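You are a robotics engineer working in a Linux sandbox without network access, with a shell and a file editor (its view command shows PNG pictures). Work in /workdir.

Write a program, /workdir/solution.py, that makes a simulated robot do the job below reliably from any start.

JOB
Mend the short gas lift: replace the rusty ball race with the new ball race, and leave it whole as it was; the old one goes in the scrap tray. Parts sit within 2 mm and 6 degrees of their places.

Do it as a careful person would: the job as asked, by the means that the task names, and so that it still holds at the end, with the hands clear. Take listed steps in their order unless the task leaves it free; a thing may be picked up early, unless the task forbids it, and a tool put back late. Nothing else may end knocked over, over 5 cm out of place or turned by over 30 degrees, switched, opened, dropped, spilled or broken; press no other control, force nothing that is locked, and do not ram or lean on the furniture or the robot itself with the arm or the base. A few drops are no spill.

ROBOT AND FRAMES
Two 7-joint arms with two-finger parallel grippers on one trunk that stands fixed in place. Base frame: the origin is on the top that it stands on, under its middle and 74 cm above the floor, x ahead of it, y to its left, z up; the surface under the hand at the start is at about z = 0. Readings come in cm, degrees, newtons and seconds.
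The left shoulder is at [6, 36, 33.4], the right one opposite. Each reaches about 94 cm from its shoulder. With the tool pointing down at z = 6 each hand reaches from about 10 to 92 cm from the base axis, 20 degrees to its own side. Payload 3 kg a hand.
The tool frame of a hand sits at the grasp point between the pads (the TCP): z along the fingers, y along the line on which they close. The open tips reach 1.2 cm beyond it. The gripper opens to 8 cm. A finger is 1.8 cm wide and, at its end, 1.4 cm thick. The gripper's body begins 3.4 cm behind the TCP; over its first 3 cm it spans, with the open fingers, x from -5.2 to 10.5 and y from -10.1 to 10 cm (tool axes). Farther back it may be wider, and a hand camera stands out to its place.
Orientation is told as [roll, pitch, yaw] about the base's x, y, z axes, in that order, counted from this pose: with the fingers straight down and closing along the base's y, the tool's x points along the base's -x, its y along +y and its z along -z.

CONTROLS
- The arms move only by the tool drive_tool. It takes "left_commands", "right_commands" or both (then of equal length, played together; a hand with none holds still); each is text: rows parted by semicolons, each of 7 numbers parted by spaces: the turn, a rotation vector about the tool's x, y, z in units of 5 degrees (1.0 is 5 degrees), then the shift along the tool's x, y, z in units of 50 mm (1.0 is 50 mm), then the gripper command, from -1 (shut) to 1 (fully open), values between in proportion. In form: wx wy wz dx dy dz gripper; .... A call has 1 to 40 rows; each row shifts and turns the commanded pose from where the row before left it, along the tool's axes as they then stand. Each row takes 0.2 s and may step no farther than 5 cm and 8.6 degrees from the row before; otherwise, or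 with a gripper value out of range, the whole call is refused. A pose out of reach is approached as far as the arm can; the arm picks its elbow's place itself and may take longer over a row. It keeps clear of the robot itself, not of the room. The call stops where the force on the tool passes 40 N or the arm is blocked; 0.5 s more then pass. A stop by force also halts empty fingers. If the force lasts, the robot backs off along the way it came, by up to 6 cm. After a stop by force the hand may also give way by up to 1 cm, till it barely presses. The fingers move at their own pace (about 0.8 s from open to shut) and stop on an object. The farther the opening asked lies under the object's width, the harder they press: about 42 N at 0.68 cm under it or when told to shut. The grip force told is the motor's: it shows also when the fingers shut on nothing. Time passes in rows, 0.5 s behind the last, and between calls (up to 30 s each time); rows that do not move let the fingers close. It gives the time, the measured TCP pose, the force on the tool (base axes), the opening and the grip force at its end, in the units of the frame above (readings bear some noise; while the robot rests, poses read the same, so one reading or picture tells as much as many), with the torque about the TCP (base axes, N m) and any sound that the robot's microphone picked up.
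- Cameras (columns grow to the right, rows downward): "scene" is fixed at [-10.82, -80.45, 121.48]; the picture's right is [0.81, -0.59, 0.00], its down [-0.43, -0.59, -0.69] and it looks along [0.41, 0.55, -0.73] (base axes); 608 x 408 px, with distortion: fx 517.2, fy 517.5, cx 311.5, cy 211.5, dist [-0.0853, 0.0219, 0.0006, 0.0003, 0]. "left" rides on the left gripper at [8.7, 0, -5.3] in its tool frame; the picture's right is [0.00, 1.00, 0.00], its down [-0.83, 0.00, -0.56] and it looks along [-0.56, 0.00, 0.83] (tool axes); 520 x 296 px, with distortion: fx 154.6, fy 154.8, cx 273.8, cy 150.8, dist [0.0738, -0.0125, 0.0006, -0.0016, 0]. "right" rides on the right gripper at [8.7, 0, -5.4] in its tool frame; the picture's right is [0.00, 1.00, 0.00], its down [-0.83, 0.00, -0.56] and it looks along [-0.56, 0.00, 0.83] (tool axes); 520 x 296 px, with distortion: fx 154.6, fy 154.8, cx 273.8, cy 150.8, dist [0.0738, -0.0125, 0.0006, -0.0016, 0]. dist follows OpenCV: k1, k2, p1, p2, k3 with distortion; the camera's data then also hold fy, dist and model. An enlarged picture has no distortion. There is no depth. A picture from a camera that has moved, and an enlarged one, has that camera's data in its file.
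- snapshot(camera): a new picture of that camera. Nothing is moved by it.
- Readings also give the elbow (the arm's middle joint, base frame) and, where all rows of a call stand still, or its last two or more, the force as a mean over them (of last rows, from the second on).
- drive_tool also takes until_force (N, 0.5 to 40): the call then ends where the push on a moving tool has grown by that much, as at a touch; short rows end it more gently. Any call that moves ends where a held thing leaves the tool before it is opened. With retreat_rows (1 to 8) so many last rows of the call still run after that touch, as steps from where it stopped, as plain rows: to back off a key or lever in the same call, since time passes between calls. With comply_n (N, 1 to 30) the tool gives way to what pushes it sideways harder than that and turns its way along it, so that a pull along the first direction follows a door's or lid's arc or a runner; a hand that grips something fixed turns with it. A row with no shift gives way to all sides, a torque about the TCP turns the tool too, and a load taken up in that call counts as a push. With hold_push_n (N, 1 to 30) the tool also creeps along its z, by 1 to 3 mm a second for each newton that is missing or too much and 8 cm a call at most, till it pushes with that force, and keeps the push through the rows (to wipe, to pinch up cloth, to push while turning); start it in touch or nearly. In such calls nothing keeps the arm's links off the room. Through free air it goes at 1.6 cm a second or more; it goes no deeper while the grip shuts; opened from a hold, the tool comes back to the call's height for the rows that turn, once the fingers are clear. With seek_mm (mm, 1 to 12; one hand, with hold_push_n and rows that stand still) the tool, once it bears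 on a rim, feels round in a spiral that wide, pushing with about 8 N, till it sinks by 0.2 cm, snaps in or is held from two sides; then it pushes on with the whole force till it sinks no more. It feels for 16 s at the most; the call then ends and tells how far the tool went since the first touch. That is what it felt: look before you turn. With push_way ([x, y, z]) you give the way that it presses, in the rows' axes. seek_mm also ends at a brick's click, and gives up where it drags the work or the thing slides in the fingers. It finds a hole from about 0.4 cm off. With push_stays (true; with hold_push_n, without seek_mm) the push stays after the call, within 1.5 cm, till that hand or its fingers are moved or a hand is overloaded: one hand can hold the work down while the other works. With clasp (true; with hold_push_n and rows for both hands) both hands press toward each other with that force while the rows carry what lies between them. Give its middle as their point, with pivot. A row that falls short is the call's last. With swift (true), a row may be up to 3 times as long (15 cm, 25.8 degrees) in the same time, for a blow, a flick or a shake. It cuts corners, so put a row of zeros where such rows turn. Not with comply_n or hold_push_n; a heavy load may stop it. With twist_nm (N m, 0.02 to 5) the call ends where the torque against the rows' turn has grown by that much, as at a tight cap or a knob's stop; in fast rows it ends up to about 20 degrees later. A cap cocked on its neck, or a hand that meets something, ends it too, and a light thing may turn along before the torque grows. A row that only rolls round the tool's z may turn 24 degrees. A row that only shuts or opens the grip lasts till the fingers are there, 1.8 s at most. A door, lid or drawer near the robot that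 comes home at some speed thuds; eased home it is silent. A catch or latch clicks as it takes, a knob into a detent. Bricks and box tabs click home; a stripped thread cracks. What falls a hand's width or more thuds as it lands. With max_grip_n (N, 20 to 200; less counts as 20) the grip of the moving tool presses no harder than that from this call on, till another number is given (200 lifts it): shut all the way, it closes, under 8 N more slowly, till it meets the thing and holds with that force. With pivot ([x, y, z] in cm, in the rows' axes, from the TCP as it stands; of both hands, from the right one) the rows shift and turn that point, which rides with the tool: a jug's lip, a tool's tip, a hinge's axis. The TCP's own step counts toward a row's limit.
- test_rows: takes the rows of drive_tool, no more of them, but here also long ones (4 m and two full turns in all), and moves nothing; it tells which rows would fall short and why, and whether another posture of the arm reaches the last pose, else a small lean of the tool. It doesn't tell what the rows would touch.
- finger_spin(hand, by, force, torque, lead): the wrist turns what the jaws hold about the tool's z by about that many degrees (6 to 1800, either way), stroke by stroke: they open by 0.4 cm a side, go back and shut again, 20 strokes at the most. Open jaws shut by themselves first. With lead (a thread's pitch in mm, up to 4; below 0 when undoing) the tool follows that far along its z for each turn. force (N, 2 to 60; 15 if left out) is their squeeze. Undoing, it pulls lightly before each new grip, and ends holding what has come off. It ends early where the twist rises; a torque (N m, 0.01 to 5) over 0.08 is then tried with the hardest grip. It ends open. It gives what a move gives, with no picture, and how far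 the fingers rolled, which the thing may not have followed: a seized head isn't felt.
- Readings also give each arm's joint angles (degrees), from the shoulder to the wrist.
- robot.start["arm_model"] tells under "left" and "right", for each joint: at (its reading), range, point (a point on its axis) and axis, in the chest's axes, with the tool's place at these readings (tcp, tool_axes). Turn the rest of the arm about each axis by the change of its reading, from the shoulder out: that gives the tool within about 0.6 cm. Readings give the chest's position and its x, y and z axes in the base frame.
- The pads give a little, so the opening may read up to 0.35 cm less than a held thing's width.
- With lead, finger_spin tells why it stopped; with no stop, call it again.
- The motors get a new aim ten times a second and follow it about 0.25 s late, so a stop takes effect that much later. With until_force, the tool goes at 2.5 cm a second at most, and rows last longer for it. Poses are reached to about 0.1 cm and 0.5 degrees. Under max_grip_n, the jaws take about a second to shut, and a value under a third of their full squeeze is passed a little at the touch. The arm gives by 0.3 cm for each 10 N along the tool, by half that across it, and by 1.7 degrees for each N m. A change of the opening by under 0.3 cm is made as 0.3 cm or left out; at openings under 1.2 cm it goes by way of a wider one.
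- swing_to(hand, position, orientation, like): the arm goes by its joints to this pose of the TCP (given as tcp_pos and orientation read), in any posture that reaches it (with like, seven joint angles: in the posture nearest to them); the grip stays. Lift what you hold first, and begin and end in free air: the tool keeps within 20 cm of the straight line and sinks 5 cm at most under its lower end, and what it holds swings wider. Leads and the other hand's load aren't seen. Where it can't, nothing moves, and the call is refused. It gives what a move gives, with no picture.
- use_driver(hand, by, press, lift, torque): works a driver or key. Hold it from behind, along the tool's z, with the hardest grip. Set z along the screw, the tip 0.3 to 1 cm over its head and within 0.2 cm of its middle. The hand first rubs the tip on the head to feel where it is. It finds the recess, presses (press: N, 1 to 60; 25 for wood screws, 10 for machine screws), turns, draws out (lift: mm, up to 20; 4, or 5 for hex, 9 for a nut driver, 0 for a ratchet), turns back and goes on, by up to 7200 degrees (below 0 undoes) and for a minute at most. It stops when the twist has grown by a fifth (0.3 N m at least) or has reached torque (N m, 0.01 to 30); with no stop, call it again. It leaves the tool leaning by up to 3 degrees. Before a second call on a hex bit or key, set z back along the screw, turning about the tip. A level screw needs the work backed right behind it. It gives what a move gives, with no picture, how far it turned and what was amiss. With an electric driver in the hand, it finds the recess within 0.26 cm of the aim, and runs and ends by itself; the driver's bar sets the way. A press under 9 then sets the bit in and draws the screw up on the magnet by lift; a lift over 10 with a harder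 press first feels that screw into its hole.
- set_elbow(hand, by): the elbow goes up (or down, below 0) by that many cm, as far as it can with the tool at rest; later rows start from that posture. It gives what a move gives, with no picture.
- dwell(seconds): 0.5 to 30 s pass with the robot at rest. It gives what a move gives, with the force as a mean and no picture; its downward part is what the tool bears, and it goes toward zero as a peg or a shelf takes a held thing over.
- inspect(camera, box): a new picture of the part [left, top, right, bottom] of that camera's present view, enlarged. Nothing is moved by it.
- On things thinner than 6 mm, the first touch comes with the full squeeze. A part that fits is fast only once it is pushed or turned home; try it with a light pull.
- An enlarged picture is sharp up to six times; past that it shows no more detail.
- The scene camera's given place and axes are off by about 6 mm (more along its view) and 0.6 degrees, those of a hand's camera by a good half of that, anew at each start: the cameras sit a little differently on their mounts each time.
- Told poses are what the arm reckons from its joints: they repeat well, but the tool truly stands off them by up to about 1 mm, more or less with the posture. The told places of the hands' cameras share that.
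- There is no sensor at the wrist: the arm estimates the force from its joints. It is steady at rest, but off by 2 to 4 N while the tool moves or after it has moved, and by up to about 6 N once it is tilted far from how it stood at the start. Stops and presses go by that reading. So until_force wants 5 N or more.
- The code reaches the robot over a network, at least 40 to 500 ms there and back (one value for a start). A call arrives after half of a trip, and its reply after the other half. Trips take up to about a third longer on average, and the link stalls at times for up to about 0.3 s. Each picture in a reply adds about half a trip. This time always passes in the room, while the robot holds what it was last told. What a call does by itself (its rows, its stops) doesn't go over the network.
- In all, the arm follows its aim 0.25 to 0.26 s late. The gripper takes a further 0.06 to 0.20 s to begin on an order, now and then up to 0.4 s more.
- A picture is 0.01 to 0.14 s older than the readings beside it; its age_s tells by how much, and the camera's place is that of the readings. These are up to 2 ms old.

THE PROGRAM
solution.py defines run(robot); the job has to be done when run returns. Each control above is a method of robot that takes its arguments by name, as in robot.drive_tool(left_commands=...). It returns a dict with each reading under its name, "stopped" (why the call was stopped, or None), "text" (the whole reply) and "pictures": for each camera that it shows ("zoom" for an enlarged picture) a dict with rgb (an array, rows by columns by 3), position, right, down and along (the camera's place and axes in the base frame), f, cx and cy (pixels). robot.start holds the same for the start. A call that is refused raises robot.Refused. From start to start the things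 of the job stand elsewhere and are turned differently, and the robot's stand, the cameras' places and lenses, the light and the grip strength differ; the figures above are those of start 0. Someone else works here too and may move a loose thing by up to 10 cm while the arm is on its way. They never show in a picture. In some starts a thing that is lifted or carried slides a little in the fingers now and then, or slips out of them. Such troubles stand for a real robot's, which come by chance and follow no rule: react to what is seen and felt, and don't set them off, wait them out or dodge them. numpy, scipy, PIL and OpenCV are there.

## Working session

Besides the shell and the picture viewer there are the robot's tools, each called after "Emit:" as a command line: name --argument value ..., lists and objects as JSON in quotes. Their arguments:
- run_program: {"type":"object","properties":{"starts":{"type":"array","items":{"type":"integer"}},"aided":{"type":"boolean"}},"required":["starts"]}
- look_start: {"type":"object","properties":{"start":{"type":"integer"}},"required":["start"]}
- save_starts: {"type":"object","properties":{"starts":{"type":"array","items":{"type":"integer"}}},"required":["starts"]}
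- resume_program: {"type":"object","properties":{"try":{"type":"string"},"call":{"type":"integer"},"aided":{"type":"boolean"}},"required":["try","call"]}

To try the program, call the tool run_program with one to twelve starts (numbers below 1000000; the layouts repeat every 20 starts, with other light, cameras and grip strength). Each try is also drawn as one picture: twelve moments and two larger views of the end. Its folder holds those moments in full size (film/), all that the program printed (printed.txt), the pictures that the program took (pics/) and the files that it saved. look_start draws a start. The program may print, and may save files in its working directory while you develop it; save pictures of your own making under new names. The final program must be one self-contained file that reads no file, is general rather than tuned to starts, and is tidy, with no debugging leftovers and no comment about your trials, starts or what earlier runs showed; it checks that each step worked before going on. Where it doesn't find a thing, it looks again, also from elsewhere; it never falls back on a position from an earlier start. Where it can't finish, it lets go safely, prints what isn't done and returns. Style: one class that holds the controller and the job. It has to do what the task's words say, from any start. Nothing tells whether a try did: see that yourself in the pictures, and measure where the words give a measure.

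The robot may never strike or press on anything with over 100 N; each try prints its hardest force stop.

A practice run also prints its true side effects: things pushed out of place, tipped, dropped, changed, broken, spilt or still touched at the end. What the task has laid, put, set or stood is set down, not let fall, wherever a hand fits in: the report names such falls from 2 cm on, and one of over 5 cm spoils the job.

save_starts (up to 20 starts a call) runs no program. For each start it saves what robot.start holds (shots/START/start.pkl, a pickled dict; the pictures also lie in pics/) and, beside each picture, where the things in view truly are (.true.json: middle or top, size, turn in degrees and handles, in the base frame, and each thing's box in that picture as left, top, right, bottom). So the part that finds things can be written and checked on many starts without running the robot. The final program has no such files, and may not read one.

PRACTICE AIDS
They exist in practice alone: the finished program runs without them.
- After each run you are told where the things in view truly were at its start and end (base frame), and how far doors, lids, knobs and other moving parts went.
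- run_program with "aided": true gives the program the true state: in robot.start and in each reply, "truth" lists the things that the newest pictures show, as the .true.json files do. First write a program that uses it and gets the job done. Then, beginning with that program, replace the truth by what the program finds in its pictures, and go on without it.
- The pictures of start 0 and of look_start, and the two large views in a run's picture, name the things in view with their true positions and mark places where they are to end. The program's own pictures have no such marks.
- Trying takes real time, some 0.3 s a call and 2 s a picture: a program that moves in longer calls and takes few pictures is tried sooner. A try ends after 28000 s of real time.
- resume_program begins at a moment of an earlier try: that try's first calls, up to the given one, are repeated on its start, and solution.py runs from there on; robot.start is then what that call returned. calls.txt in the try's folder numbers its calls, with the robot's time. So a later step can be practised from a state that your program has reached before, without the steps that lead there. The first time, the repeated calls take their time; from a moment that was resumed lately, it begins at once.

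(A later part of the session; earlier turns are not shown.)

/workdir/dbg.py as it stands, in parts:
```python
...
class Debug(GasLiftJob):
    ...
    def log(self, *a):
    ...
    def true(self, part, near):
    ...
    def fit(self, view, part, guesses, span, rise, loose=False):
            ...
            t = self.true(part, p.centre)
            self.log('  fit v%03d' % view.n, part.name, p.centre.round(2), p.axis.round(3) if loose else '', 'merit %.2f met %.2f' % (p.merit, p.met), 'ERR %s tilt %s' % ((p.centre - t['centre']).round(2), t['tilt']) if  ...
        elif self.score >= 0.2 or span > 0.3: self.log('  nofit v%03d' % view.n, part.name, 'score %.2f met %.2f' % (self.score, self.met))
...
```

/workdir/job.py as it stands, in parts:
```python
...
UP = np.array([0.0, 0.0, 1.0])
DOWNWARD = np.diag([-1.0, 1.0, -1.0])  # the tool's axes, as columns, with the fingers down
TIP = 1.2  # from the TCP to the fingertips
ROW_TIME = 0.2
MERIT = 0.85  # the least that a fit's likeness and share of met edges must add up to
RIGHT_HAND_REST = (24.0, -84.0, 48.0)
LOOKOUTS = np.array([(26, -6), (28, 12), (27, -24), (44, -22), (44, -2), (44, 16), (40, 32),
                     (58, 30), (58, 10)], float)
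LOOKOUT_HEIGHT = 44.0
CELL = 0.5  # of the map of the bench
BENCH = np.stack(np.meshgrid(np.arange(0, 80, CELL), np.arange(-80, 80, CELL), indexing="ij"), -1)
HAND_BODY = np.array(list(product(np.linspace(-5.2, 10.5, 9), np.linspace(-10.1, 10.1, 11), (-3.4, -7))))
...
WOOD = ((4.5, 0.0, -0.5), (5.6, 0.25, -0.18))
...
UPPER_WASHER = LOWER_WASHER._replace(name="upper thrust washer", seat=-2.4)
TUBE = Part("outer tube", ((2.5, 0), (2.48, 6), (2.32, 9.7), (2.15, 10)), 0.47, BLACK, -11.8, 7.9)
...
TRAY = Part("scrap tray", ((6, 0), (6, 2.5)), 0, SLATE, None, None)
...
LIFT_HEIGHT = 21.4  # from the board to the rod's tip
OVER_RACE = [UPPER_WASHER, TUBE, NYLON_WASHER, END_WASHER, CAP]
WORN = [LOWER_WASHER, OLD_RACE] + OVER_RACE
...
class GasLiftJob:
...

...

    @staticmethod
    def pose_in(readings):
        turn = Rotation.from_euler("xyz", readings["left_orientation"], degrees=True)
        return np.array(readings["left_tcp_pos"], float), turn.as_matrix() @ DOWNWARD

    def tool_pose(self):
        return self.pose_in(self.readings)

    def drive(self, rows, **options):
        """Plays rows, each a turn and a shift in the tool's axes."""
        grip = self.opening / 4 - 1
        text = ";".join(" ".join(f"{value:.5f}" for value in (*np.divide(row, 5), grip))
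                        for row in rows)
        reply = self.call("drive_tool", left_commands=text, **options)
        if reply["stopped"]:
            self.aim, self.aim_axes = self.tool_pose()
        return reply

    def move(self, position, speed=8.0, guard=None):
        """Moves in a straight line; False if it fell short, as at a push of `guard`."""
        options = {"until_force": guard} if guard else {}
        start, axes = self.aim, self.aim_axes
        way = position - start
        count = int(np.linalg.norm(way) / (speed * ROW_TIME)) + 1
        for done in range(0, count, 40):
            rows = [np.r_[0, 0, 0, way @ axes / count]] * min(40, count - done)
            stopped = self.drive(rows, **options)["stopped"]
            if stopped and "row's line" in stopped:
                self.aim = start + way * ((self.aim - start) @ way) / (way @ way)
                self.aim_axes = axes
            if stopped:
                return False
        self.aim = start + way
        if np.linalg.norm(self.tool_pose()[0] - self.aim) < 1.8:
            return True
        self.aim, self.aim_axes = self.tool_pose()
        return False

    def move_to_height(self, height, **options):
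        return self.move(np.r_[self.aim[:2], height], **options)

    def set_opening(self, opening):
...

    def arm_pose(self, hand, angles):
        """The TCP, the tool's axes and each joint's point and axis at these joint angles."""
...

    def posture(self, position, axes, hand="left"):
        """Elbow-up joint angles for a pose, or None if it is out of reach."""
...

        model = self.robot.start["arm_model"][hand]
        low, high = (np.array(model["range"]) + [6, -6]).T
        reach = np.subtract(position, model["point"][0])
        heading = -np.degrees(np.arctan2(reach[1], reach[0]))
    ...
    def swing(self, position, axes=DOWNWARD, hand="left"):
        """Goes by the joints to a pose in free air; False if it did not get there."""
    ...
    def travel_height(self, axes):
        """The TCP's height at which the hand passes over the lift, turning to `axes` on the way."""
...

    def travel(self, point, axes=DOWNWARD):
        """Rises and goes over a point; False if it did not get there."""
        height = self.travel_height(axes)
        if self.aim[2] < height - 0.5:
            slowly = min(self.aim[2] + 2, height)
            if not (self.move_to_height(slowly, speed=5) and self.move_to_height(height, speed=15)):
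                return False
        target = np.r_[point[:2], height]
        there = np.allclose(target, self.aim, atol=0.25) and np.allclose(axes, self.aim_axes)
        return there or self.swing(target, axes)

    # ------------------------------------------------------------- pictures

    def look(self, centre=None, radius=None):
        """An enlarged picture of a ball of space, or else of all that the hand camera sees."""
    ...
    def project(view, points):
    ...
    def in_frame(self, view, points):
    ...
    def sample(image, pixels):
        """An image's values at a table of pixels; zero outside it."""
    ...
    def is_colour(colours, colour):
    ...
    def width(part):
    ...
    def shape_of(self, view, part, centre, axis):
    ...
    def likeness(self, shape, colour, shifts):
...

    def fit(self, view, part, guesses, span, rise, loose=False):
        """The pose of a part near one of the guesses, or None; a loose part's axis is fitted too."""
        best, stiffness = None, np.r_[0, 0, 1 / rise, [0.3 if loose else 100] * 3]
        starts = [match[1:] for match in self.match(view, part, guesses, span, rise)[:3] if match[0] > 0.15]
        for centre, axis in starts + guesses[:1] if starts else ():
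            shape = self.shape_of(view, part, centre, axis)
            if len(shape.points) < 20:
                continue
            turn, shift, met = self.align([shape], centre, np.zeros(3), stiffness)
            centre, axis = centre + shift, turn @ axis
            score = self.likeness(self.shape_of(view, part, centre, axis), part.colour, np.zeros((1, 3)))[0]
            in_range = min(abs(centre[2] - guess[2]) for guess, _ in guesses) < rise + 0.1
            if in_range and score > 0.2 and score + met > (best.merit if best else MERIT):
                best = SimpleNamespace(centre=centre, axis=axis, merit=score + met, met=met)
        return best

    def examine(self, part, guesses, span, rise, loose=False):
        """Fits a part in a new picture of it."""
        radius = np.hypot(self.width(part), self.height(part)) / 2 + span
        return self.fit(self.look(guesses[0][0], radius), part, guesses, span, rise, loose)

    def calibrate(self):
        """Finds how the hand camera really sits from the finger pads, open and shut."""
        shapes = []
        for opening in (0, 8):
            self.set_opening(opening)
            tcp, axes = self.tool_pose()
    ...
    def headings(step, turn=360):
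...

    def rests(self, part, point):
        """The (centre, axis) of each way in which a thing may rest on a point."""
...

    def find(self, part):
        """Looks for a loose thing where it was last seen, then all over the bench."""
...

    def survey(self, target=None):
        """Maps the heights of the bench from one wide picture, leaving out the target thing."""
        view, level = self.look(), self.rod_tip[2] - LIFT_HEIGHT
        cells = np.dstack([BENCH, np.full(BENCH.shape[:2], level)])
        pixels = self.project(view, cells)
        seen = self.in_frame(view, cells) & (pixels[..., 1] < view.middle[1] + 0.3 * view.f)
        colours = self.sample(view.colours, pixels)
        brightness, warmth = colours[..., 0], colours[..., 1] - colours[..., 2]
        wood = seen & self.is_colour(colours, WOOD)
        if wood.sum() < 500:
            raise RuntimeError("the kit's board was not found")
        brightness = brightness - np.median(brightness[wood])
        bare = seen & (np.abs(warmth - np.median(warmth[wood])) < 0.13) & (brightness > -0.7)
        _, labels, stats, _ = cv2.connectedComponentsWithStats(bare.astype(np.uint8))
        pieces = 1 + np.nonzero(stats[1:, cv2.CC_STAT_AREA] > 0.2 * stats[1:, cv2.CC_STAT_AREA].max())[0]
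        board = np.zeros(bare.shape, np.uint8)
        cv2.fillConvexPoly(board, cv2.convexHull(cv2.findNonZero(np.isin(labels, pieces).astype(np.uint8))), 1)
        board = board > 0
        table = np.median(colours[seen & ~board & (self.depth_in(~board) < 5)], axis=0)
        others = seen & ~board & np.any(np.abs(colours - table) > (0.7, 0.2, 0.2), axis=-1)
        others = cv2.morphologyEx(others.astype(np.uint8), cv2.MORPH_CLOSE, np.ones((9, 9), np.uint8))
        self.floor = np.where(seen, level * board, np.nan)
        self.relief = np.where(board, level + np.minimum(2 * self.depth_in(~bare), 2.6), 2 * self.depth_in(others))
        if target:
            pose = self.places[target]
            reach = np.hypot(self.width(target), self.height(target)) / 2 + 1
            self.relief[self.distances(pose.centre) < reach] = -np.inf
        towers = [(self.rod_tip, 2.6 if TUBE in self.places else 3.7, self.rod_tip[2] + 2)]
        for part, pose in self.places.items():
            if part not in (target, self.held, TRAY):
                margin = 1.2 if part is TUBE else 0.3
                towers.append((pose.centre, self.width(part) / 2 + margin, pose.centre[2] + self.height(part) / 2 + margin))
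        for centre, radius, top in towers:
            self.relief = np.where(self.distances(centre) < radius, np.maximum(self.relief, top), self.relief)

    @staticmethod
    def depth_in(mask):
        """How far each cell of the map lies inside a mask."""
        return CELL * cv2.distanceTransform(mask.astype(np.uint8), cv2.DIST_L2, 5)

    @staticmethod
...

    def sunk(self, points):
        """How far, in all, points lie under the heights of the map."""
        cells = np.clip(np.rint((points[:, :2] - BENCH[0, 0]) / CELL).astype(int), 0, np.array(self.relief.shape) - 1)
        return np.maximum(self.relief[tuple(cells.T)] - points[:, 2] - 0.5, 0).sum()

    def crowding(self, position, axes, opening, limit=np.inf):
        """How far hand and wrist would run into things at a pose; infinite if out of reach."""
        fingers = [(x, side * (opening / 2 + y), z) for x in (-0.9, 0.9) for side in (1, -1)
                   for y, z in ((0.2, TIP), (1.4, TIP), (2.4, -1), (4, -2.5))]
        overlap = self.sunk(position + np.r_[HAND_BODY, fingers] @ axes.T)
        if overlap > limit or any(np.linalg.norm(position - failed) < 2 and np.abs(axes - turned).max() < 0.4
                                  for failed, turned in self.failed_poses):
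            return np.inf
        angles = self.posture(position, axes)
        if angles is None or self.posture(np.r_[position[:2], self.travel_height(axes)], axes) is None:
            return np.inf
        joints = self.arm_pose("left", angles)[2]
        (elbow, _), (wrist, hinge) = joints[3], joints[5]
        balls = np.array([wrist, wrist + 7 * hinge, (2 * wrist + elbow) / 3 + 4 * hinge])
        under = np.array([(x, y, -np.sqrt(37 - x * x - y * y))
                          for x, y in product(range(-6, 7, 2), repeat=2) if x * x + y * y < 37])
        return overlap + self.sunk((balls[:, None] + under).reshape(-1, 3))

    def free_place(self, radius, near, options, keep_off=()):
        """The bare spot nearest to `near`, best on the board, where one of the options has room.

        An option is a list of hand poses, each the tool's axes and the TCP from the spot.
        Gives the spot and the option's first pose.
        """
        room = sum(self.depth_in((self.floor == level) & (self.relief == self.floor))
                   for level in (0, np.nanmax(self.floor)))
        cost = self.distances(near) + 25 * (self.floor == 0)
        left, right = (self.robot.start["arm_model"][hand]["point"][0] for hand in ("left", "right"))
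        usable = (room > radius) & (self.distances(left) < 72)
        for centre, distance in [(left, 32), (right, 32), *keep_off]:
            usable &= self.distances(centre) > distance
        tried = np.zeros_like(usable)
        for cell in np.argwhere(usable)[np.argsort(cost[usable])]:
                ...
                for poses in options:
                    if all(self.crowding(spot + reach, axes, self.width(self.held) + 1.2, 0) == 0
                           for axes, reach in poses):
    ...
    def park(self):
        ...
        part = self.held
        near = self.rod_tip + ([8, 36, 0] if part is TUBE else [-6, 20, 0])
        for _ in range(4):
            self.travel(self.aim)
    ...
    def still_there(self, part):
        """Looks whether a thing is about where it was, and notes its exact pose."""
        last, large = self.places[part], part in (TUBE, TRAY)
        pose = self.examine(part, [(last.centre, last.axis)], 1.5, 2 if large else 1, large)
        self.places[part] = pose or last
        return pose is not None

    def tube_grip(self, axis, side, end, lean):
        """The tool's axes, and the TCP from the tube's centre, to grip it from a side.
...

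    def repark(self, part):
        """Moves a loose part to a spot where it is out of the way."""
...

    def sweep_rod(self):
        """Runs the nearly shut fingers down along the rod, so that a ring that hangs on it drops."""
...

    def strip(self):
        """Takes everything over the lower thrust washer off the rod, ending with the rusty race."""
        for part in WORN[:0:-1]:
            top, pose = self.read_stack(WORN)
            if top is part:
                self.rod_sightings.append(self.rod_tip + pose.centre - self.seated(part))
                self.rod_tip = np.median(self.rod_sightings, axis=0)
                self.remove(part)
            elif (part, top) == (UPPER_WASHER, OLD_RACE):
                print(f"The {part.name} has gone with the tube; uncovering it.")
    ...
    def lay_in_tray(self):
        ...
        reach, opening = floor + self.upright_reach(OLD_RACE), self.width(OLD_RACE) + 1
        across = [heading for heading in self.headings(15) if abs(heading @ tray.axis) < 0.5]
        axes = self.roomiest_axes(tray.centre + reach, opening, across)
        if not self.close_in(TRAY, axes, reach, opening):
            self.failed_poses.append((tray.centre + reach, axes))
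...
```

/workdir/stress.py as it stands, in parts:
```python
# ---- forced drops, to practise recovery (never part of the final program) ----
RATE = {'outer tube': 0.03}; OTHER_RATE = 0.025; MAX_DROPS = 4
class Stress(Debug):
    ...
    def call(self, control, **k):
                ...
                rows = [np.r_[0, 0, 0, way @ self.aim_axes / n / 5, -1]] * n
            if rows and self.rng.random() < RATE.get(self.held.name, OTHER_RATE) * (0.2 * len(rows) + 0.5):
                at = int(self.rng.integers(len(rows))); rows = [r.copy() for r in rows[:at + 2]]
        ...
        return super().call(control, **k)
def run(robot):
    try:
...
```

View /workdir/v/a.png

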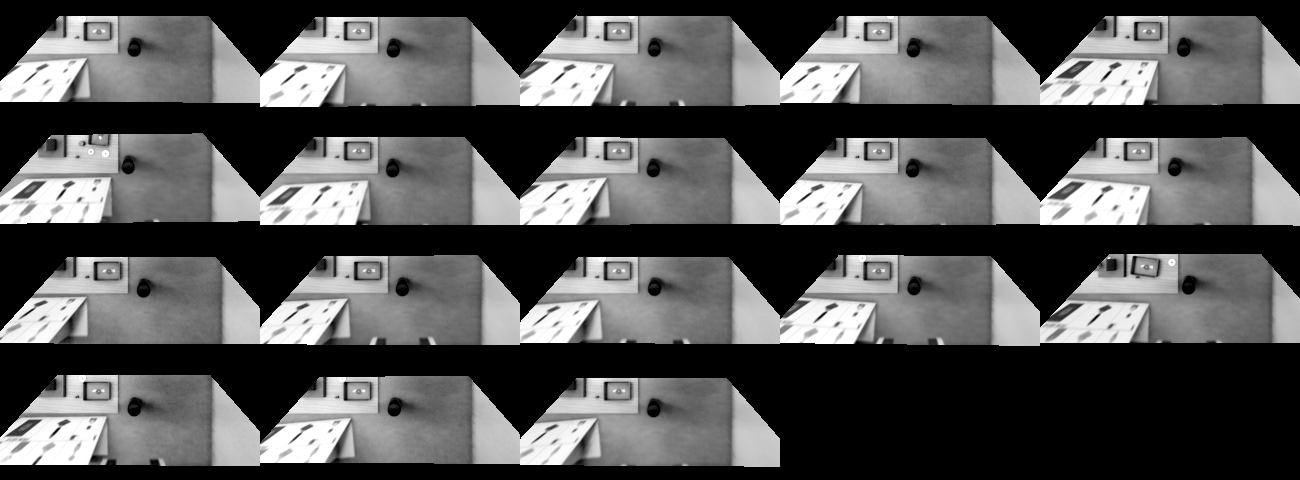

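```bash
cd /workdir && cp job.py job_v2.py && python - <<'EOF'
s=open('job.py').read()
def rep(a,b):
    global s
    assert s.count(a)==1,(s.count(a),a)
    s=s.replace(a,b)
def between(a,b,new):
    global s
    i=s.index(a); k=s.index(b,i); s=s[:i]+new+s[k:]

rep('''MERIT = 0.85  # the least that a fit's likeness and share of met edges must add up to
''','''JOINT_MARGINS = np.array([6, 6, 6, 3, 6, 6, 15])
OPEN_SPACE = np.array([60.0, 38.0])  # up to this x and y the hand can turn freely between the walls
''')
rep('''(44, 16), (40, 32),
                     (58, 30), (58, 10)], float)''','''(44, 16), (40, 38),
                     (60, 38), (58, 12)], float)''')
rep('''        low, high = (np.array(model["range"]) + [6, -6]).T
''','''        low, high = np.transpose(model["range"]) + [JOINT_MARGINS, -JOINT_MARGINS]
''')
between('    def travel(self, point','    # ------------------------------------------------------------- pictures','''    def travel(self, point, axes=DOWNWARD):
        """Rises and goes over a point, or as near as the open space allows; False if it fell short."""
        height = self.travel_height(axes)
        if self.aim[2] < height - 0.5:
            risen = np.r_[np.minimum(self.aim[:2], OPEN_SPACE), height]
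            if not (self.move_to_height(min(self.aim[2] + 2, height), speed=5) and self.move(risen, speed=15)):
                return False
        target = np.r_[np.minimum(point[:2], OPEN_SPACE), height]
        there = np.allclose(target, self.aim, atol=0.25) and np.allclose(axes, self.aim_axes)
        return there or self.swing(target, axes)

''')
between('    def fit(self, view','    def calibrate','''    def fit(self, view, part, guesses, span, rise, loose=False):
        """The pose of a part near one of the guesses, or None; a loose part's axis is fitted too.

        Its merit is its likeness plus the share of its edges that were met.
        """
        best, stiffness = None, np.r_[0, 0, 1 / rise, [0.3 if loose else 100] * 3]
        starts = [match[1:] for match in self.match(view, part, guesses, span, rise)[:3] if match[0] > 0.15]
        for centre, axis in starts + guesses[:1] if starts else ():
            shape = self.shape_of(view, part, centre, axis)
            if len(shape.points) < 20:
                continue
            turn, shift, met = self.align([shape], centre, np.zeros(3), stiffness)
            centre, axis = centre + shift, turn @ axis
            score = self.likeness(self.shape_of(view, part, centre, axis), part.colour, np.zeros((1, 3)))[0]
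            in_range = min(abs(centre[2] - guess[2]) for guess, _ in guesses) < rise + 0.1
            if in_range and score > 0.2 and score + met > (best.merit if best else 0.85):
                best = SimpleNamespace(centre=centre, axis=axis, merit=score + met)
        return best

    def examine(self, part, guesses, span, rise, loose=False):
        """Fits a part that is in plain view in a new picture of it."""
        radius = np.hypot(self.width(part), self.height(part)) / 2 + span
        pose = self.fit(self.look(guesses[0][0], radius), part, guesses, span, rise, loose)
        return pose if pose and pose.merit > (1.15 if part in BULKY else 1.0) else None

''')
rep('''OVER_RACE = [''','''BULKY = (TUBE, TRAY)
OVER_RACE = [''')
between('    def rests(self','    def find(self','''    def rests(self, part, point, tilts=(0,)):
        """The (centre, axis) of each way in which a thing may rest on a point."""
        half = self.height(part) / 2
        if part is TRAY:
            return [(point + half * UP, heading) for heading in self.headings(7.5, 180)]
        if part is not TUBE:
            return [(point + half * UP, UP)]
        lying = [np.cos(tilt) * heading + np.sin(tilt) * UP
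                 for tilt, heading in product(np.radians(tilts), self.headings(10))]
        return ([(point + half * UP, axis) for axis in (UP, -UP)]
                + [(point + (self.width(part) / 2 + half * abs(axis[2])) * UP, axis) for axis in lying])

    def spot(self, part, level, rise):
        """Looks for a thing that rests at about this level anywhere under the hand."""
        point, tried = np.r_[self.aim[:2] + [2, 0], level], []
        matches = self.match(self.look(point, 13), part, self.rests(part, point)[::2], (12, 20), rise)
        for score, centre, _ in matches:
            if score > 0.1 and len(tried) < 3 and all(np.linalg.norm(centre - old) > 5 for old in tried):
                tried.append(centre)
                guesses = self.rests(part, np.r_[centre[:2], level], (0, 16, -16))
                pose = self.examine(part, guesses, 2, rise + 1, part in BULKY)
                if pose:
                    return pose
        return None

''')
between('    def survey(self','    @staticmethod\n    def depth_in','''    def survey(self, target=None):
        """Maps the heights of the bench from one wide picture, leaving out the target thing."""
        view, level = self.look(), self.rod_tip[2] - LIFT_HEIGHT
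        cells = np.dstack([BENCH, np.full(BENCH.shape[:2], level)])
        pixels = self.project(view, cells)
        seen = self.in_frame(view, cells) & (pixels[..., 1] < view.middle[1] + 0.3 * view.f)
        colours = self.sample(view.colours, pixels)
        board, on_board = self.map_board(colours, seen)
        on_table, walls = self.map_table(colours, seen & ~board)
        self.floor = np.where(seen, level * board, np.nan)
        self.relief = np.where(board, level + on_board, on_table)
        if target:
            reach = np.hypot(self.width(target), self.height(target)) / 2 + 1
            self.relief[self.distances(self.places[target].centre) < reach] = -np.inf
        self.relief[walls > 0] = walls[walls > 0]
        self.map_tower(self.rod_tip, 2.6 if TUBE in self.places else 3.7, self.rod_tip[2] + 2)
        for part, pose in self.places.items():
            if part not in (target, self.held, TRAY):
                margin = 1.2 if part is TUBE else 0.3
                top = pose.centre[2] + self.height(part) / 2
                self.map_tower(pose.centre, self.width(part) / 2 + margin, top + margin)

    def map_board(self, colours, seen):
        """The cells that the kit's board covers, and the heights of what is on it."""
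        board = np.zeros(seen.shape, np.uint8)
        wood = seen & self.is_colour(colours, WOOD) & (colours[..., 1] - colours[..., 2] > 0.25)
        if wood.sum() < 300:
            return board > 0, 0
        brightness, red, blue = cv2.split(colours - np.median(colours[wood], axis=0))
        bare = seen & (np.abs(red - blue) < 0.13) & (brightness > -0.7)
        _, labels, stats, _ = cv2.connectedComponentsWithStats(bare.astype(np.uint8))
        areas = stats[1:, cv2.CC_STAT_AREA]
        pieces = np.isin(labels, 1 + np.nonzero(areas > 0.2 * areas.max())[0])
        cv2.fillConvexPoly(board, cv2.convexHull(cv2.findNonZero(pieces.astype(np.uint8))), 1)
        return board > 0, np.minimum(2 * self.depth_in(~bare), 2.6)

    def map_table(self, colours, seen):
        """The heights of small things on the dark table, and those of the walls and the leaflet."""
        darker = seen & (colours[..., 0] < np.median(colours[seen][:, 0]))
        contrast = colours - np.median(colours[darker], axis=0)
        things = seen & np.any(np.abs(contrast) > (0.7, 0.2, 0.2), axis=-1)
        bright = seen & (contrast[..., 0] > 0.33) & (BENCH[..., 0] > 20)
        upright = cv2.morphologyEx(bright.astype(np.uint8), cv2.MORPH_OPEN, np.ones((7, 9), np.uint8))
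        leans_back = (upright * contrast[..., 0]).max(axis=0) > 0.75  # white paper, not a wall
        behind = CELL * np.cumsum(np.maximum.accumulate(upright), axis=0)
        return 2 * self.depth_in(things), behind * np.where(leans_back, 1.4, 50)

    def map_tower(self, centre, radius, top):
        near = self.distances(centre) < radius
        self.relief[near] = np.maximum(self.relief[near], top)

''')
between('    def sunk(self','    def free_place','''    def sunk(self, points):
        """How far, in all, points lie under the heights of the map; infinite if one lies deep."""
        cells = np.rint((points[:, :2] - BENCH[0, 0]) / CELL).astype(int)
        heights = self.relief[tuple(np.clip(cells, 0, np.array(self.relief.shape) - 1).T)]
        depths = np.maximum(heights - points[:, 2] - 0.5, 0)
        return depths.sum() if depths.max() < 3 else np.inf

    def crowding(self, position, axes, opening, limit=np.inf):
        """How far hand and wrist would run into things at a pose; infinite if it cannot be used."""
        fingers = [(x, side * (opening / 2 + y), z) for x in (-0.9, 0.9) for side in (1, -1)
                   for y, z in ((0.2, TIP), (1.4, TIP), (2.4, -1), (4, -2.5))]
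        overlap = self.sunk(position + np.r_[HAND_BODY, fingers] @ axes.T)
        failed = any(np.linalg.norm(position - place) < 2 and np.abs(axes - turned).max() < 0.4
                     for place, turned in self.failed_poses)
        if failed or overlap >= limit:
            return np.inf
        for height in np.linspace(self.travel_height(axes), position[2], 3):
            angles = self.posture(np.r_[position[:2], height], axes)
            if angles is None:
                return np.inf
        joints = self.arm_pose("left", angles)[2]
        (elbow, _), (wrist, hinge) = joints[3], joints[5]
        balls = np.array([wrist, wrist + 7 * hinge, (2 * wrist + elbow) / 3 + 4 * hinge])
        under = np.array([(x, y, -np.sqrt(37 - x * x - y * y))
                          for x, y in product(range(-6, 7, 2), repeat=2) if x * x + y * y < 37])
        return overlap + self.sunk((balls[:, None] + under).reshape(-1, 3))

    def roomiest(self, point, poses, opening):
        """The first pose with most room, of (axes, TCP from the point) pairs; None if none will do."""
        best, least = None, np.inf
        for pose in poses:
            crowding = self.crowding(point + pose[1], pose[0], opening, least)
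            if crowding < least:
                best, least = pose, crowding
        return best

''')
rep('self.width(self.held) + 1.2, 0) == 0','self.width(self.held) + 1.2, 0.1) < 0.1')
rep('''        last, large = self.places[part], part in (TUBE, TRAY)
        pose = self.examine(part, [(last.centre, last.axis)], 1.5, 2 if large else 1, large)
''','''        last, bulky = self.places[part], part in BULKY
        pose = self.examine(part, [(last.centre, last.axis)], 1.5, 2 if bulky else 1, bulky)
''')
between('    def tube_grip(self','    def repark','''    @staticmethod
    def from_above(heading):
        """The tool's axes with the fingers down and the hand turned to a heading."""
        return np.column_stack([-heading, np.cross(UP, heading), -UP])

    @staticmethod
    def leaning(side, toward, lean):
        """The tool's axes for coming from a side, the hand leaning one way and its camera the other."""
        cos, sin = np.cos(np.radians(lean)), np.sin(np.radians(lean))
        x, z = sin * side - cos * toward, -cos * side - sin * toward
        return np.column_stack([x, np.cross(z, x), z])

    def drag(self, part):
        """Draws a part that cannot be gripped toward the open bench with the shut fingertips."""
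        pose = self.places[part]
        if part is TUBE:
            across = np.cross(UP, pose.axis) / np.hypot(*pose.axis[:2])
            ways, top, ahead = (across, -across), self.width(part) / 2, -0.6
        else:
            ways, top, ahead = self.headings(30), self.height(part) / 2, 0.6
        inward = self.rod_tip + TUBE_PLACE - pose.centre
        poses = []
        for way, lean, flip in product(sorted(ways, key=lambda way: -way @ inward), (20, 35, 45), (-1, 1)):
            axes = self.leaning(UP, way, lean)
            poses.append((axes * [flip, flip, 1], top * UP + ahead * way - axes @ [-0.8, 0, TIP], way))
        best = self.roomiest(pose.centre, poses, 0)
        if best is None:
            raise RuntimeError(f"the hand cannot get to the {part.name}")
        axes, reach, way = best
        self.set_opening(0)
        if not self.close_in(part, axes, reach, 0):
            self.failed_poses.append((pose.centre + reach, axes))
            return
        self.move(self.places[part].centre + reach - 0.8 * UP, speed=1, guard=6)
        self.move(self.aim + 6 * way, speed=15 if part is TUBE else 4)
        self.places[part].centre += 4 * way

    def tube_grip(self, axis, side, end, lean):
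        """The tool's axes, and the TCP from the tube's centre, to grip it leaning toward an end."""
        return self.leaning(side, end * axis, lean), (3.0 * end if lean else 0) * axis, end, lean

    def turn_tube(self):
        """Brings a fallen tube a step nearer to standing on its open end."""
        pose, half = self.places[TUBE], self.height(TUBE) / 2
        if pose.axis[2] < -0.7:
            grips = [self.tube_grip(pose.axis, side, -1, 45) for side in self.headings(30)]
        else:
            side = UP - pose.axis[2] * pose.axis
            grips = [self.tube_grip(pose.axis, side / np.linalg.norm(side), end, lean)
                     for end, lean in ((1, 45), (1, 0), (-1, 0), (-1, 45))]
        best = self.roomiest(pose.centre, grips, 7.5)
        if best is None:
            return self.drag(TUBE)
        axes, reach, end, lean = best
        if not self.pick_up(TUBE, axes, reach, 7.5):
            return
        if (end, lean) == (1, 45):
            radius, lift = 3.3, half * UP
            options = [[self.tube_grip(UP, side, 1, 45), (DOWNWARD, self.upright_reach(TUBE) - lift)]
                       for side in self.headings(30)]
        else:
            radius, lift = half + 1, self.width(TUBE) / 2 * UP
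            options = [[self.tube_grip(axis, UP, end, lean), self.tube_grip(axis, UP, 1, 45)]
                       for axis in self.headings(30)]
        options = [[(grip[0], grip[1] + lift) for grip in grips] for grips in options]
        near = self.rod_tip + TUBE_PLACE
        spot, (axes, reach) = self.free_place(radius, near, options, self.keep_off(TUBE))
        if self.put_down(spot + reach, axes):
            self.expect(TUBE, spot)
        elif self.held:
            self.park()

    def fetch(self, part):
        """Finds a loose part and picks it up upright, with the hand turned so that it has room."""
        reach = self.upright_reach(part) - self.height(part) / 2 * UP
        grips = [(self.from_above(heading), reach) for heading in self.headings(15)]
        opening = self.width(part) + 1.2
        for _ in range(12):
            pose = self.find(part)
            self.travel(pose.centre)
            self.survey(part)
            if part is TUBE and pose.axis[2] < 0.9:
                self.turn_tube()
            elif best := self.roomiest(pose.centre, grips, opening):
                return self.pick_up(part, *best, opening)
            elif part is TUBE:
                break
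            else:
                self.drag(part)
        raise RuntimeError(f"the {part.name} could not be picked up")

''')
rep('''        near = self.rod_tip + ([8, 36, 0] if part is TUBE else [-6, 20, 0])
''','''        near = self.rod_tip + (TUBE_PLACE if part is TUBE else RING_PLACE)
''')
rep('''CELL = 0.5 ''','''RING_PLACE, TUBE_PLACE = (-6, 20, 0), (8, 36, 0)  # where parts are best parked, from the lift
CELL = 0.5 ''')
between('        across = [heading for heading in self.headings(15)','        if not self.close_in(TRAY','''        poses = [(self.from_above(heading), reach) for heading in self.headings(15)
                 if abs(heading @ tray.axis) < 0.5]
        best = self.roomiest(tray.centre, poses, opening)
        if best is None:
            raise RuntimeError("the hand cannot get into the tray")
        axes = best[0]
''')
open('job.py','w').write(s)
d=open('dbg.py').read()
d=d.replace("'merit %.2f met %.2f' % (p.merit, p.met)","'merit %.2f met %.2f' % (p.merit, self.met)")
d=d.replace("    def sweep_rod(self):","    def drag(self, part):\n        self.log('DRAG', part.name); super().drag(part)\n    def sweep_rod(self):")
open('dbg.py','w').write(d)
EOF
cat > t15.py <<'EOF'
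import glob,pickle,cv2,numpy as np,job as J,sys
from tr import j,view
from t14 import wide
from mont import mont
ims=[]
for pats,cond in ((['03[34]'],lambda p:p['tcp'][1]>12),(['032','034'],lambda p:p['tcp'][1]<-5),(['034'],lambda p:p['tcp'][0]<27),(['034'],lambda p:p['w']>4 and p['tcp'][2]>30)):
  for f in list(wide(pats,cond))[:6]:
    v,p=view(f); j.look=lambda:v; t=[t for t in p['truth'] if t['name']=='lift scrap']
    j.rod_tip=np.array([32,-22,22.3]); j.survey()
    im=np.dstack([np.clip(j.relief,0,10)*25,np.nan_to_num(j.floor,nan=-0.4)*100+60,np.clip(j.relief,0,40)*6]).clip(0,255).astype(np.uint8)
    ims.append(im[20:,80:].copy())
mont('v/a.png',ims,6,1)
EOF
python t15.py; python --version
```

```text
Python 3.13.15
```

View /workdir/v/a.png

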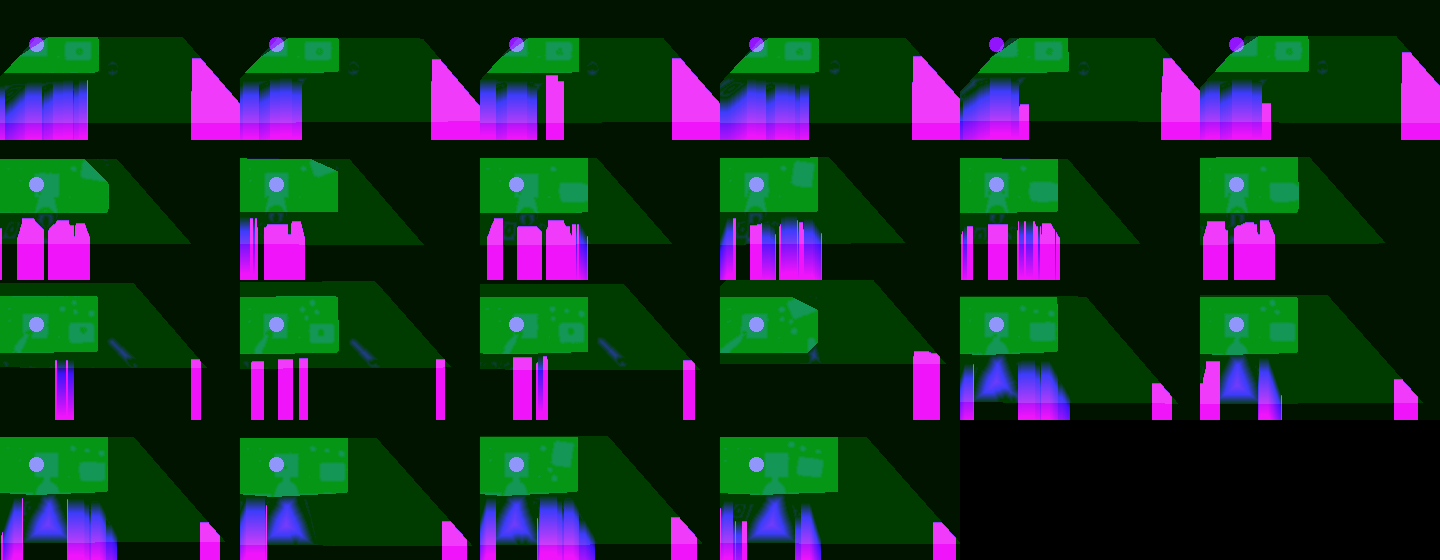

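```bash
cd /workdir && python - <<'EOF'
s=open('job.py').read()
i=s.index('        upright = cv2.morphologyEx(bright'); k=s.index('    def map_tower')
s=s[:i]+'''        upright = cv2.morphologyEx(bright.astype(np.uint8), cv2.MORPH_OPEN, np.ones((3, 9), np.uint8))
        upright = cv2.morphologyEx(upright, cv2.MORPH_CLOSE, np.ones((1, 21), np.uint8))
        slopes = np.where((BENCH > OPEN_SPACE + 12).any(axis=-1), 50, 1.4)  # the leaflet leans back
        return 2 * self.depth_in(things), CELL * np.cumsum(slopes * np.maximum.accumulate(upright), axis=0)

'''+s[k:]
s=s.replace('''        things = seen & np.any(np.abs(contrast) > (0.7, 0.2, 0.2), axis=-1)
''','''        things = seen & np.any(np.abs(contrast) > (0.7, 0.2, 0.2), axis=-1)
''')
open('job.py','w').write(s)
t=open('stress.py').read()
t=t.replace("RATE = {'outer tube': 0.03}; OTHER_RATE = 0.025; MAX_DROPS = 4","RATE = {'outer tube': 0.16}; OTHER_RATE = 0.0; MAX_DROPS = 1")
t=t.replace("            if rows and self.rng","            if rows and (self.held is not TUBE or control == 'swing_to' or np.linalg.norm(self.aim[:2] - self.rod_tip[:2]) > 3) and self.rng")
t=t.replace("def run(robot):","    def strip(self):\n        if QUICK:\n            self.quick = True\n        super().strip()\n    def take_off(self, part, trim):\n        if QUICK and self.drops and part is UPPER_WASHER: raise RuntimeError('the practice ends here, TUBE AT %s' % self.true(TUBE, 0))\n        return super().take_off(part, trim)\nQUICK = True\ndef run(robot):")
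t=t.replace("    def strip(self):\n        if QUICK:\n            self.quick = True\n        super().strip()\n","").replace(", TUBE AT %s' % self.true(TUBE, 0))","')")
t=t.replace("RATE = {'outer tube': 0.16}","RATE = {'outer tube': 0.25}")
open('stress.py','w').write(t)
EOF
python t15.py; cat job.py dbg.py stress.py > solution.py; python -c "import solution"
```

```text
(no output)
```

Emit:
run_program --starts '[220,225,228,234,239,221,227,235,222,230]' --aided true

```text
start 220: the program ran to its end; ended at 167 s after 111 calls; force stops 0; side effects: none; picture: runs/035_start220/film.png
truly, at the start (base frame, cm): new ball race middle [24.0, -9.0, 2.0], turned -90.0 degrees; outer tube middle [32.0, -22.0, 15.5], turned -90.0 degrees; nylon washer middle [32.0, -22.0, 20.6], turned -90.0 degrees; end washer middle [32.0, -22.0, 21.0], turned -90.0 degrees; retaining cap middle [32.0, -22.0, 22.0], turned -90.0 degrees; lift scrap top [35.0, 0.0, 1.3], turned -90.0 degrees; gas lift leaflet middle [60.6, -16.3, 13.3], turned -87.0 degrees; scrap tray middle [35.0, 0.0, 2.2], turned -90.0 degrees; clamped gas spring middle [32.0, -22.0, 11.6], turned -90.0 degrees
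truly, at the end (base frame, cm): rubber bumper middle [32.0, -22.0, 18.5], turned -90.0 degrees; thrust washer middle [32.0, -22.0, 19.2], turned -90.0 degrees; new ball race middle [24.0, -9.0, 2.0], turned -90.0 degrees; thrust washer middle [32.0, -22.0, 20.0], turned -90.0 degrees; outer tube middle [41.1, 16.4, 5.0], turned -90.0 degrees; nylon washer middle [42.5, -6.1, 1.1], turned -90.0 degrees; end washer middle [22.5, 1.9, 1.1], turned -90.0 degrees; retaining cap middle [26.8, 5.6, 1.7], turned -95.0 degrees; rusty ball race middle [32.0, -22.0, 19.6], turned -90.0 degrees; lift scrap top [35.0, 0.0, 1.3], turned -90.0 degrees; clamped gas spring middle [32.0, -22.0, 11.6], turned -90.0 degrees; gas lift kit board middle [32.0, -22.0, 1.3], turned -90.0 degrees

start 225: the program ran to its end; ended at 143 s after 101 calls; force stops 0; side effects: none; picture: runs/035_start225/film.png
truly, at the start (base frame, cm): outer tube middle [32.0, -17.0, 15.5], turned -90.0 degrees; nylon washer middle [32.0, -17.0, 20.6], turned -90.0 degrees; end washer middle [32.0, -17.0, 21.0], turned -90.0 degrees; retaining cap middle [32.0, -17.0, 22.0], turned -90.0 degrees; lift scrap top [35.0, 5.0, 1.3], turned -90.0 degrees; gas lift leaflet middle [58.9, -12.1, 13.3], turned -92.0 degrees
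truly, at the end (base frame, cm): rubber bumper middle [32.0, -17.0, 18.5], turned -90.0 degrees; thrust washer middle [32.0, -17.0, 19.2], turned -90.0 degrees; new ball race middle [24.0, -4.0, 2.0], turned -90.0 degrees; thrust washer middle [32.0, -17.0, 20.0], turned -88.0 degrees; outer tube middle [33.8, 25.5, 2.5], turned -108.0 degrees; nylon washer middle [27.6, -1.5, 1.1], turned -120.0 degrees; end washer middle [23.5, 7.0, 1.1], turned -90.0 degrees; retaining cap middle [25.9, 3.0, 1.7], turned -90.0 degrees; rusty ball race middle [32.0, -17.0, 19.6], turned -90.0 degrees; lift scrap top [35.0, 5.0, 1.3], turned -90.0 degrees; gas lift leaflet middle [58.9, -12.1, 13.3], turned -92.0 degrees

start 228: the program ran to its end; ended at 233 s after 124 calls; force stops 0; side effects: none; picture: runs/035_start228/film.png
truly, at the start (base frame, cm): new ball race middle [24.0, -9.0, 2.0], turned -90.0 degrees; outer tube middle [32.0, -22.0, 15.5], turned -90.0 degrees; nylon washer middle [32.0, -22.0, 20.6], turned -90.0 degrees; end washer middle [32.0, -22.0, 21.0], turned -90.0 degrees; retaining cap middle [32.0, -22.0, 22.0], turned -90.0 degrees; lift scrap top [26.8, 0.0, 1.3], turned -8.0 degrees; gas lift leaflet middle [58.3, -15.5, 13.3], turned -89.0 degrees
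truly, at the end (base frame, cm): rubber bumper middle [32.0, -22.0, 18.5], turned -90.0 degrees; new ball race middle [24.0, -9.0, 2.0], turned -90.0 degrees; thrust washer middle [32.0, -22.0, 20.0], turned -90.0 degrees; outer tube middle [72.0, 45.0, 2.5], turned -6.0 degrees; nylon washer middle [36.0, 6.0, 1.1], turned -99.0 degrees; end washer middle [36.5, 0.5, 1.1], turned -90.0 degrees; retaining cap middle [34.4, -5.5, 1.7], turned -90.0 degrees; lift scrap top [26.8, 0.0, 1.3], turned -8.0 degrees

start 234: the program ran to its end; ended at 245 s after 151 calls; force stops 0; side effects: none; picture: runs/035_start234/film.png
truly, at the start (base frame, cm): new ball race middle [24.0, 1.0, 2.0], turned -90.0 degrees; outer tube middle [32.0, -12.0, 15.5], turned -90.0 degrees; nylon washer middle [32.0, -12.0, 20.6], turned -90.0 degrees; end washer middle [32.0, -12.0, 21.0], turned -90.0 degrees; retaining cap middle [32.0, -12.0, 22.0], turned -90.0 degrees; lift scrap top [32.9, 4.1, 1.3], turned -98.0 degrees; gas lift leaflet middle [60.1, -16.7, 13.3], turned -92.0 degrees; scrap tray middle [32.9, 4.1, 2.2], turned -98.0 degrees
truly, at the end (base frame, cm): rubber bumper middle [32.0, -12.0, 18.5], turned -90.0 degrees; thrust washer middle [32.0, -12.0, 19.2], turned -90.0 degrees; new ball race middle [24.0, 1.0, 2.0], turned -90.0 degrees; thrust washer middle [32.0, -12.0, 20.0], turned -90.0 degrees; outer tube middle [39.9, 24.0, 5.0], turned 14.0 degrees; nylon washer middle [36.5, 15.5, 1.1], turned -89.0 degrees; end washer middle [31.4, 16.5, 1.1], turned -90.0 degrees; retaining cap middle [25.4, 8.5, 1.7], turned -90.0 degrees; rusty ball race middle [32.0, -12.0, 19.6], turned -90.0 degrees; lift scrap top [31.6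, 4.2, 1.3], turned -96.0 degrees; clamped gas spring middle [32.0, -12.0, 11.6], turned -90.0 degrees; gas lift kit board middle [32.0, -12.0, 1.3], turned -90.0 degrees

start 239: the program ran to its end; ended at 257 s after 148 calls; force stops 0; side effects: none; picture: runs/035_start239/film.png
truly, at the start (base frame, cm): new ball race middle [24.0, -9.0, 2.0], turned -90.0 degrees; outer tube middle [32.0, -22.0, 15.5], turned -90.0 degrees; nylon washer middle [32.0, -22.0, 20.6], turned -90.0 degrees; end washer middle [32.0, -22.0, 21.0], turned -90.0 degrees; retaining cap middle [32.0, -22.0, 22.0], turned -90.0 degrees; lift scrap top [22.2, 0.7, 1.3], turned 111.0 degrees
truly, at the end (base frame, cm): rubber bumper middle [32.0, -22.0, 18.5], turned -90.0 degrees; thrust washer middle [32.0, -22.0, 19.2], turned -90.0 degrees; new ball race middle [24.0, -9.0, 2.0], turned -90.0 degrees; thrust washer middle [32.0, -22.0, 20.0], turned -88.0 degrees; outer tube middle [39.9, 5.5, 5.9], turned -120.0 degrees; nylon washer middle [35.0, -3.0, 1.1], turned -87.0 degrees; end washer middle [31.9, 1.5, 1.1], turned -90.0 degrees; retaining cap middle [29.9, -4.5, 1.7], turned -90.0 degrees; rusty ball race middle [32.0, -22.0, 19.6], turned -90.0 degrees; clamped gas spring middle [32.0, -22.0, 11.6], turned -90.0 degrees; gas lift kit board middle [32.0, -22.0, 1.3], turned -90.0 degrees

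start 221: the program ran to its end; ended at 182 s after 111 calls; force stops 0; side effects: none; picture: runs/035_start221/film.png
truly, at the start (base frame, cm): new ball race middle [24.0, -9.0, 2.0], turned -90.0 degrees; outer tube middle [32.0, -22.0, 15.5], turned -90.0 degrees; nylon washer middle [32.0, -22.0, 20.6], turned -90.0 degrees; end washer middle [32.0, -22.0, 21.0], turned -90.0 degrees; retaining cap middle [32.0, -22.0, 22.0], turned -90.0 degrees; lift scrap top [35.0, 0.0, 1.3], turned -90.0 degrees
truly, at the end (base frame, cm): rubber bumper middle [32.0, -22.0, 18.5], turned -90.0 degrees; thrust washer middle [32.0, -22.0, 19.2], turned -90.0 degrees; new ball race middle [24.0, -9.0, 2.0], turned -90.0 degrees; thrust washer middle [32.0, -22.0, 20.0], turned -90.0 degrees; outer tube middle [37.9, 26.0, 5.0], turned -90.0 degrees; nylon washer middle [25.9, 5.5, 1.1], turned -89.0 degrees; end washer middle [22.4, 1.5, 1.1], turned -90.0 degrees; retaining cap middle [25.4, -2.0, 1.7], turned -90.0 degrees; rusty ball race middle [32.0, -22.0, 19.6], turned -90.0 degrees; lift scrap top [35.0, 0.0, 1.3], turned -90.0 degrees; clamped gas spring middle [32.0, -22.0, 11.6], turned -90.0 degrees; gas lift kit board middle [32.0, -22.0, 1.3], turned -90.0 degrees; gas lift leaflet middle [59.5, -26.8, 13.3], turned -86.0 degrees

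start 227: the program ran to its end; ended at 233 s after 144 calls; force stops 0; side effects: none; picture: runs/035_start227/film.png
truly, at the start (base frame, cm): new ball race middle [24.0, -4.0, 2.0], turned -90.0 degrees; outer tube middle [32.0, -17.0, 15.5], turned -90.0 degrees; nylon washer middle [32.0, -17.0, 20.6], turned -90.0 degrees; end washer middle [32.0, -17.0, 21.0], turned -90.0 degrees; retaining cap middle [32.0, -17.0, 22.0], turned -90.0 degrees; lift scrap top [35.0, 5.0, 1.3], turned -90.0 degrees; gas lift leaflet middle [57.9, -27.4, 13.3], turned -89.0 degrees
truly, at the end (base frame, cm): rubber bumper middle [32.0, -17.0, 18.5], turned -90.0 degrees; thrust washer middle [32.0, -17.0, 19.2], turned -90.0 degrees; new ball race middle [24.0, -4.0, 2.0], turned -90.0 degrees; thrust washer middle [32.0, -16.9, 20.0], turned -91.0 degrees; outer tube middle [41.5, 21.5, 5.0], turned 1.0 degrees; nylon washer middle [26.4, 10.5, 1.1], turned -89.0 degrees; end washer middle [22.9, 6.5, 1.1], turned -90.0 degrees; retaining cap middle [25.4, 2.5, 1.7], turned -90.0 degrees; rusty ball race middle [32.0, -17.0, 19.6], turned -90.0 degrees; lift scrap top [35.0, 5.0, 1.3], turned -90.0 degrees; clamped gas spring middle [32.0, -17.0, 11.6], turned -90.0 degrees; gas lift kit board middle [32.0, -17.0, 1.3], turned -90.0 degrees; gas lift leaflet middle [57.9, -27.4, 13.3], turned -89.0 degrees

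start 235: the program ran to its end; ended at 171 s after 109 calls; force stops 0; side effects: none; picture: runs/035_start235/film.png
truly, at the start (base frame, cm): new ball race middle [24.0, -4.0, 2.0], turned -90.0 degrees; outer tube middle [32.0, -17.0, 15.5], turned -90.0 degrees; nylon washer middle [32.0, -17.0, 20.6], turned -90.0 degrees; end washer middle [32.0, -17.0, 21.0], turned -90.0 degrees; retaining cap middle [32.0, -17.0, 22.0], turned -90.0 degrees; gas lift leaflet middle [58.8, -20.0, 13.3], turned -92.0 degrees; clamped gas spring middle [32.0, -17.0, 11.6], turned -90.0 degrees; gas lift kit board middle [32.0, -17.0, 1.3], turned -90.0 degrees
truly, at the end (base frame, cm): rubber bumper middle [32.0, -17.0, 18.5], turned -90.0 degrees; new ball race middle [24.0, -4.0, 2.0], turned -90.0 degrees; outer tube middle [32.0, -17.0, 15.5], turned -90.0 degrees; nylon washer middle [35.4, 9.1, 1.1], turned -58.0 degrees; end washer middle [33.9, 2.0, 1.1], turned -90.0 degrees; retaining cap middle [30.9, -1.4, 1.7], turned -90.0 degrees; lift scrap top [24.9, 5.7, 1.3], turned 81.0 degrees; clamped gas spring middle [32.0, -17.0, 11.6], turned -90.0 degrees; gas lift kit board middle [32.0, -17.0, 1.3], turned -90.0 degrees; gas lift leaflet middle [58.8, -20.0, 13.3], turned -92.0 degrees; scrap tray middle [24.9, 5.7, 2.2], turned 81.0 degrees

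start 222: the program ran to its end; ended at 231 s after 130 calls; force stops 0; side effects: none; picture: runs/035_start222/film.png
truly, at the start (base frame, cm): new ball race middle [24.0, -9.0, 2.0], turned -90.0 degrees; outer tube middle [32.0, -22.0, 15.5], turned -90.0 degrees; nylon washer middle [32.0, -22.0, 20.6], turned -90.0 degrees; end washer middle [32.0, -22.0, 21.0], turned -90.0 degrees; retaining cap middle [32.0, -22.0, 22.0], turned -90.0 degrees; lift scrap top [35.0, 0.0, 1.3], turned -90.0 degrees; clamped gas spring middle [32.0, -22.0, 11.6], turned -90.0 degrees; gas lift leaflet middle [58.2, -26.4, 13.3], turned -92.0 degrees
truly, at the end (base frame, cm): rubber bumper middle [32.0, -22.0, 18.5], turned -90.0 degrees; thrust washer middle [32.0, -22.0, 19.2], turned -90.0 degrees; new ball race middle [23.9, -9.0, 2.0], turned -89.0 degrees; thrust washer middle [32.0, -22.0, 20.0], turned -90.0 degrees; outer tube middle [32.2, -10.5, 3.4], turned -4.0 degrees; nylon washer middle [25.9, 5.5, 1.1], turned -90.0 degrees; end washer middle [22.4, 1.5, 1.1], turned -90.0 degrees; retaining cap middle [25.4, -2.0, 1.7], turned -90.0 degrees; rusty ball race middle [32.0, -22.0, 19.6], turned -90.0 degrees; lift scrap top [34.8, 0.6, 1.3], turned -91.0 degrees; clamped gas spring middle [32.0, -22.0, 11.6], turned -90.0 degrees; scrap tray middle [34.8, 0.6, 2.2], turned -91.0 degrees; gas lift leaflet middle [58.2, -26.4, 13.3], turned -92.0 degrees

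start 230: the program ran to its end; ended at 511 s after 244 calls; force stops 1, the hardest at 40 N; side effects: none; picture: runs/035_start230/film.png
truly, at the start (base frame, cm): new ball race middle [24.0, -4.0, 2.0], turned -90.0 degrees; outer tube middle [32.0, -17.0, 15.5], turned -90.0 degrees; nylon washer middle [32.0, -17.0, 20.6], turned -90.0 degrees; end washer middle [32.0, -17.0, 21.0], turned -90.0 degrees; retaining cap middle [32.0, -17.0, 22.0], turned -90.0 degrees; lift scrap top [35.0, 5.0, 1.3], turned -90.0 degrees
truly, at the end (base frame, cm): rubber bumper middle [32.0, -17.0, 18.5], turned -90.0 degrees; new ball race middle [24.0, -4.0, 2.0], turned -90.0 degrees; thrust washer middle [32.0, -17.0, 20.0], turned -90.0 degrees; outer tube middle [35.6, 22.5, 5.0], turned -45.0 degrees; nylon washer middle [26.1, 10.5, 1.1], turned -92.0 degrees; end washer middle [22.4, 6.5, 1.1], turned -90.0 degrees; retaining cap middle [24.9, 2.4, 1.7], turned -90.0 degrees; lift scrap top [35.0, 5.0, 1.3], turned -90.0 degrees
```

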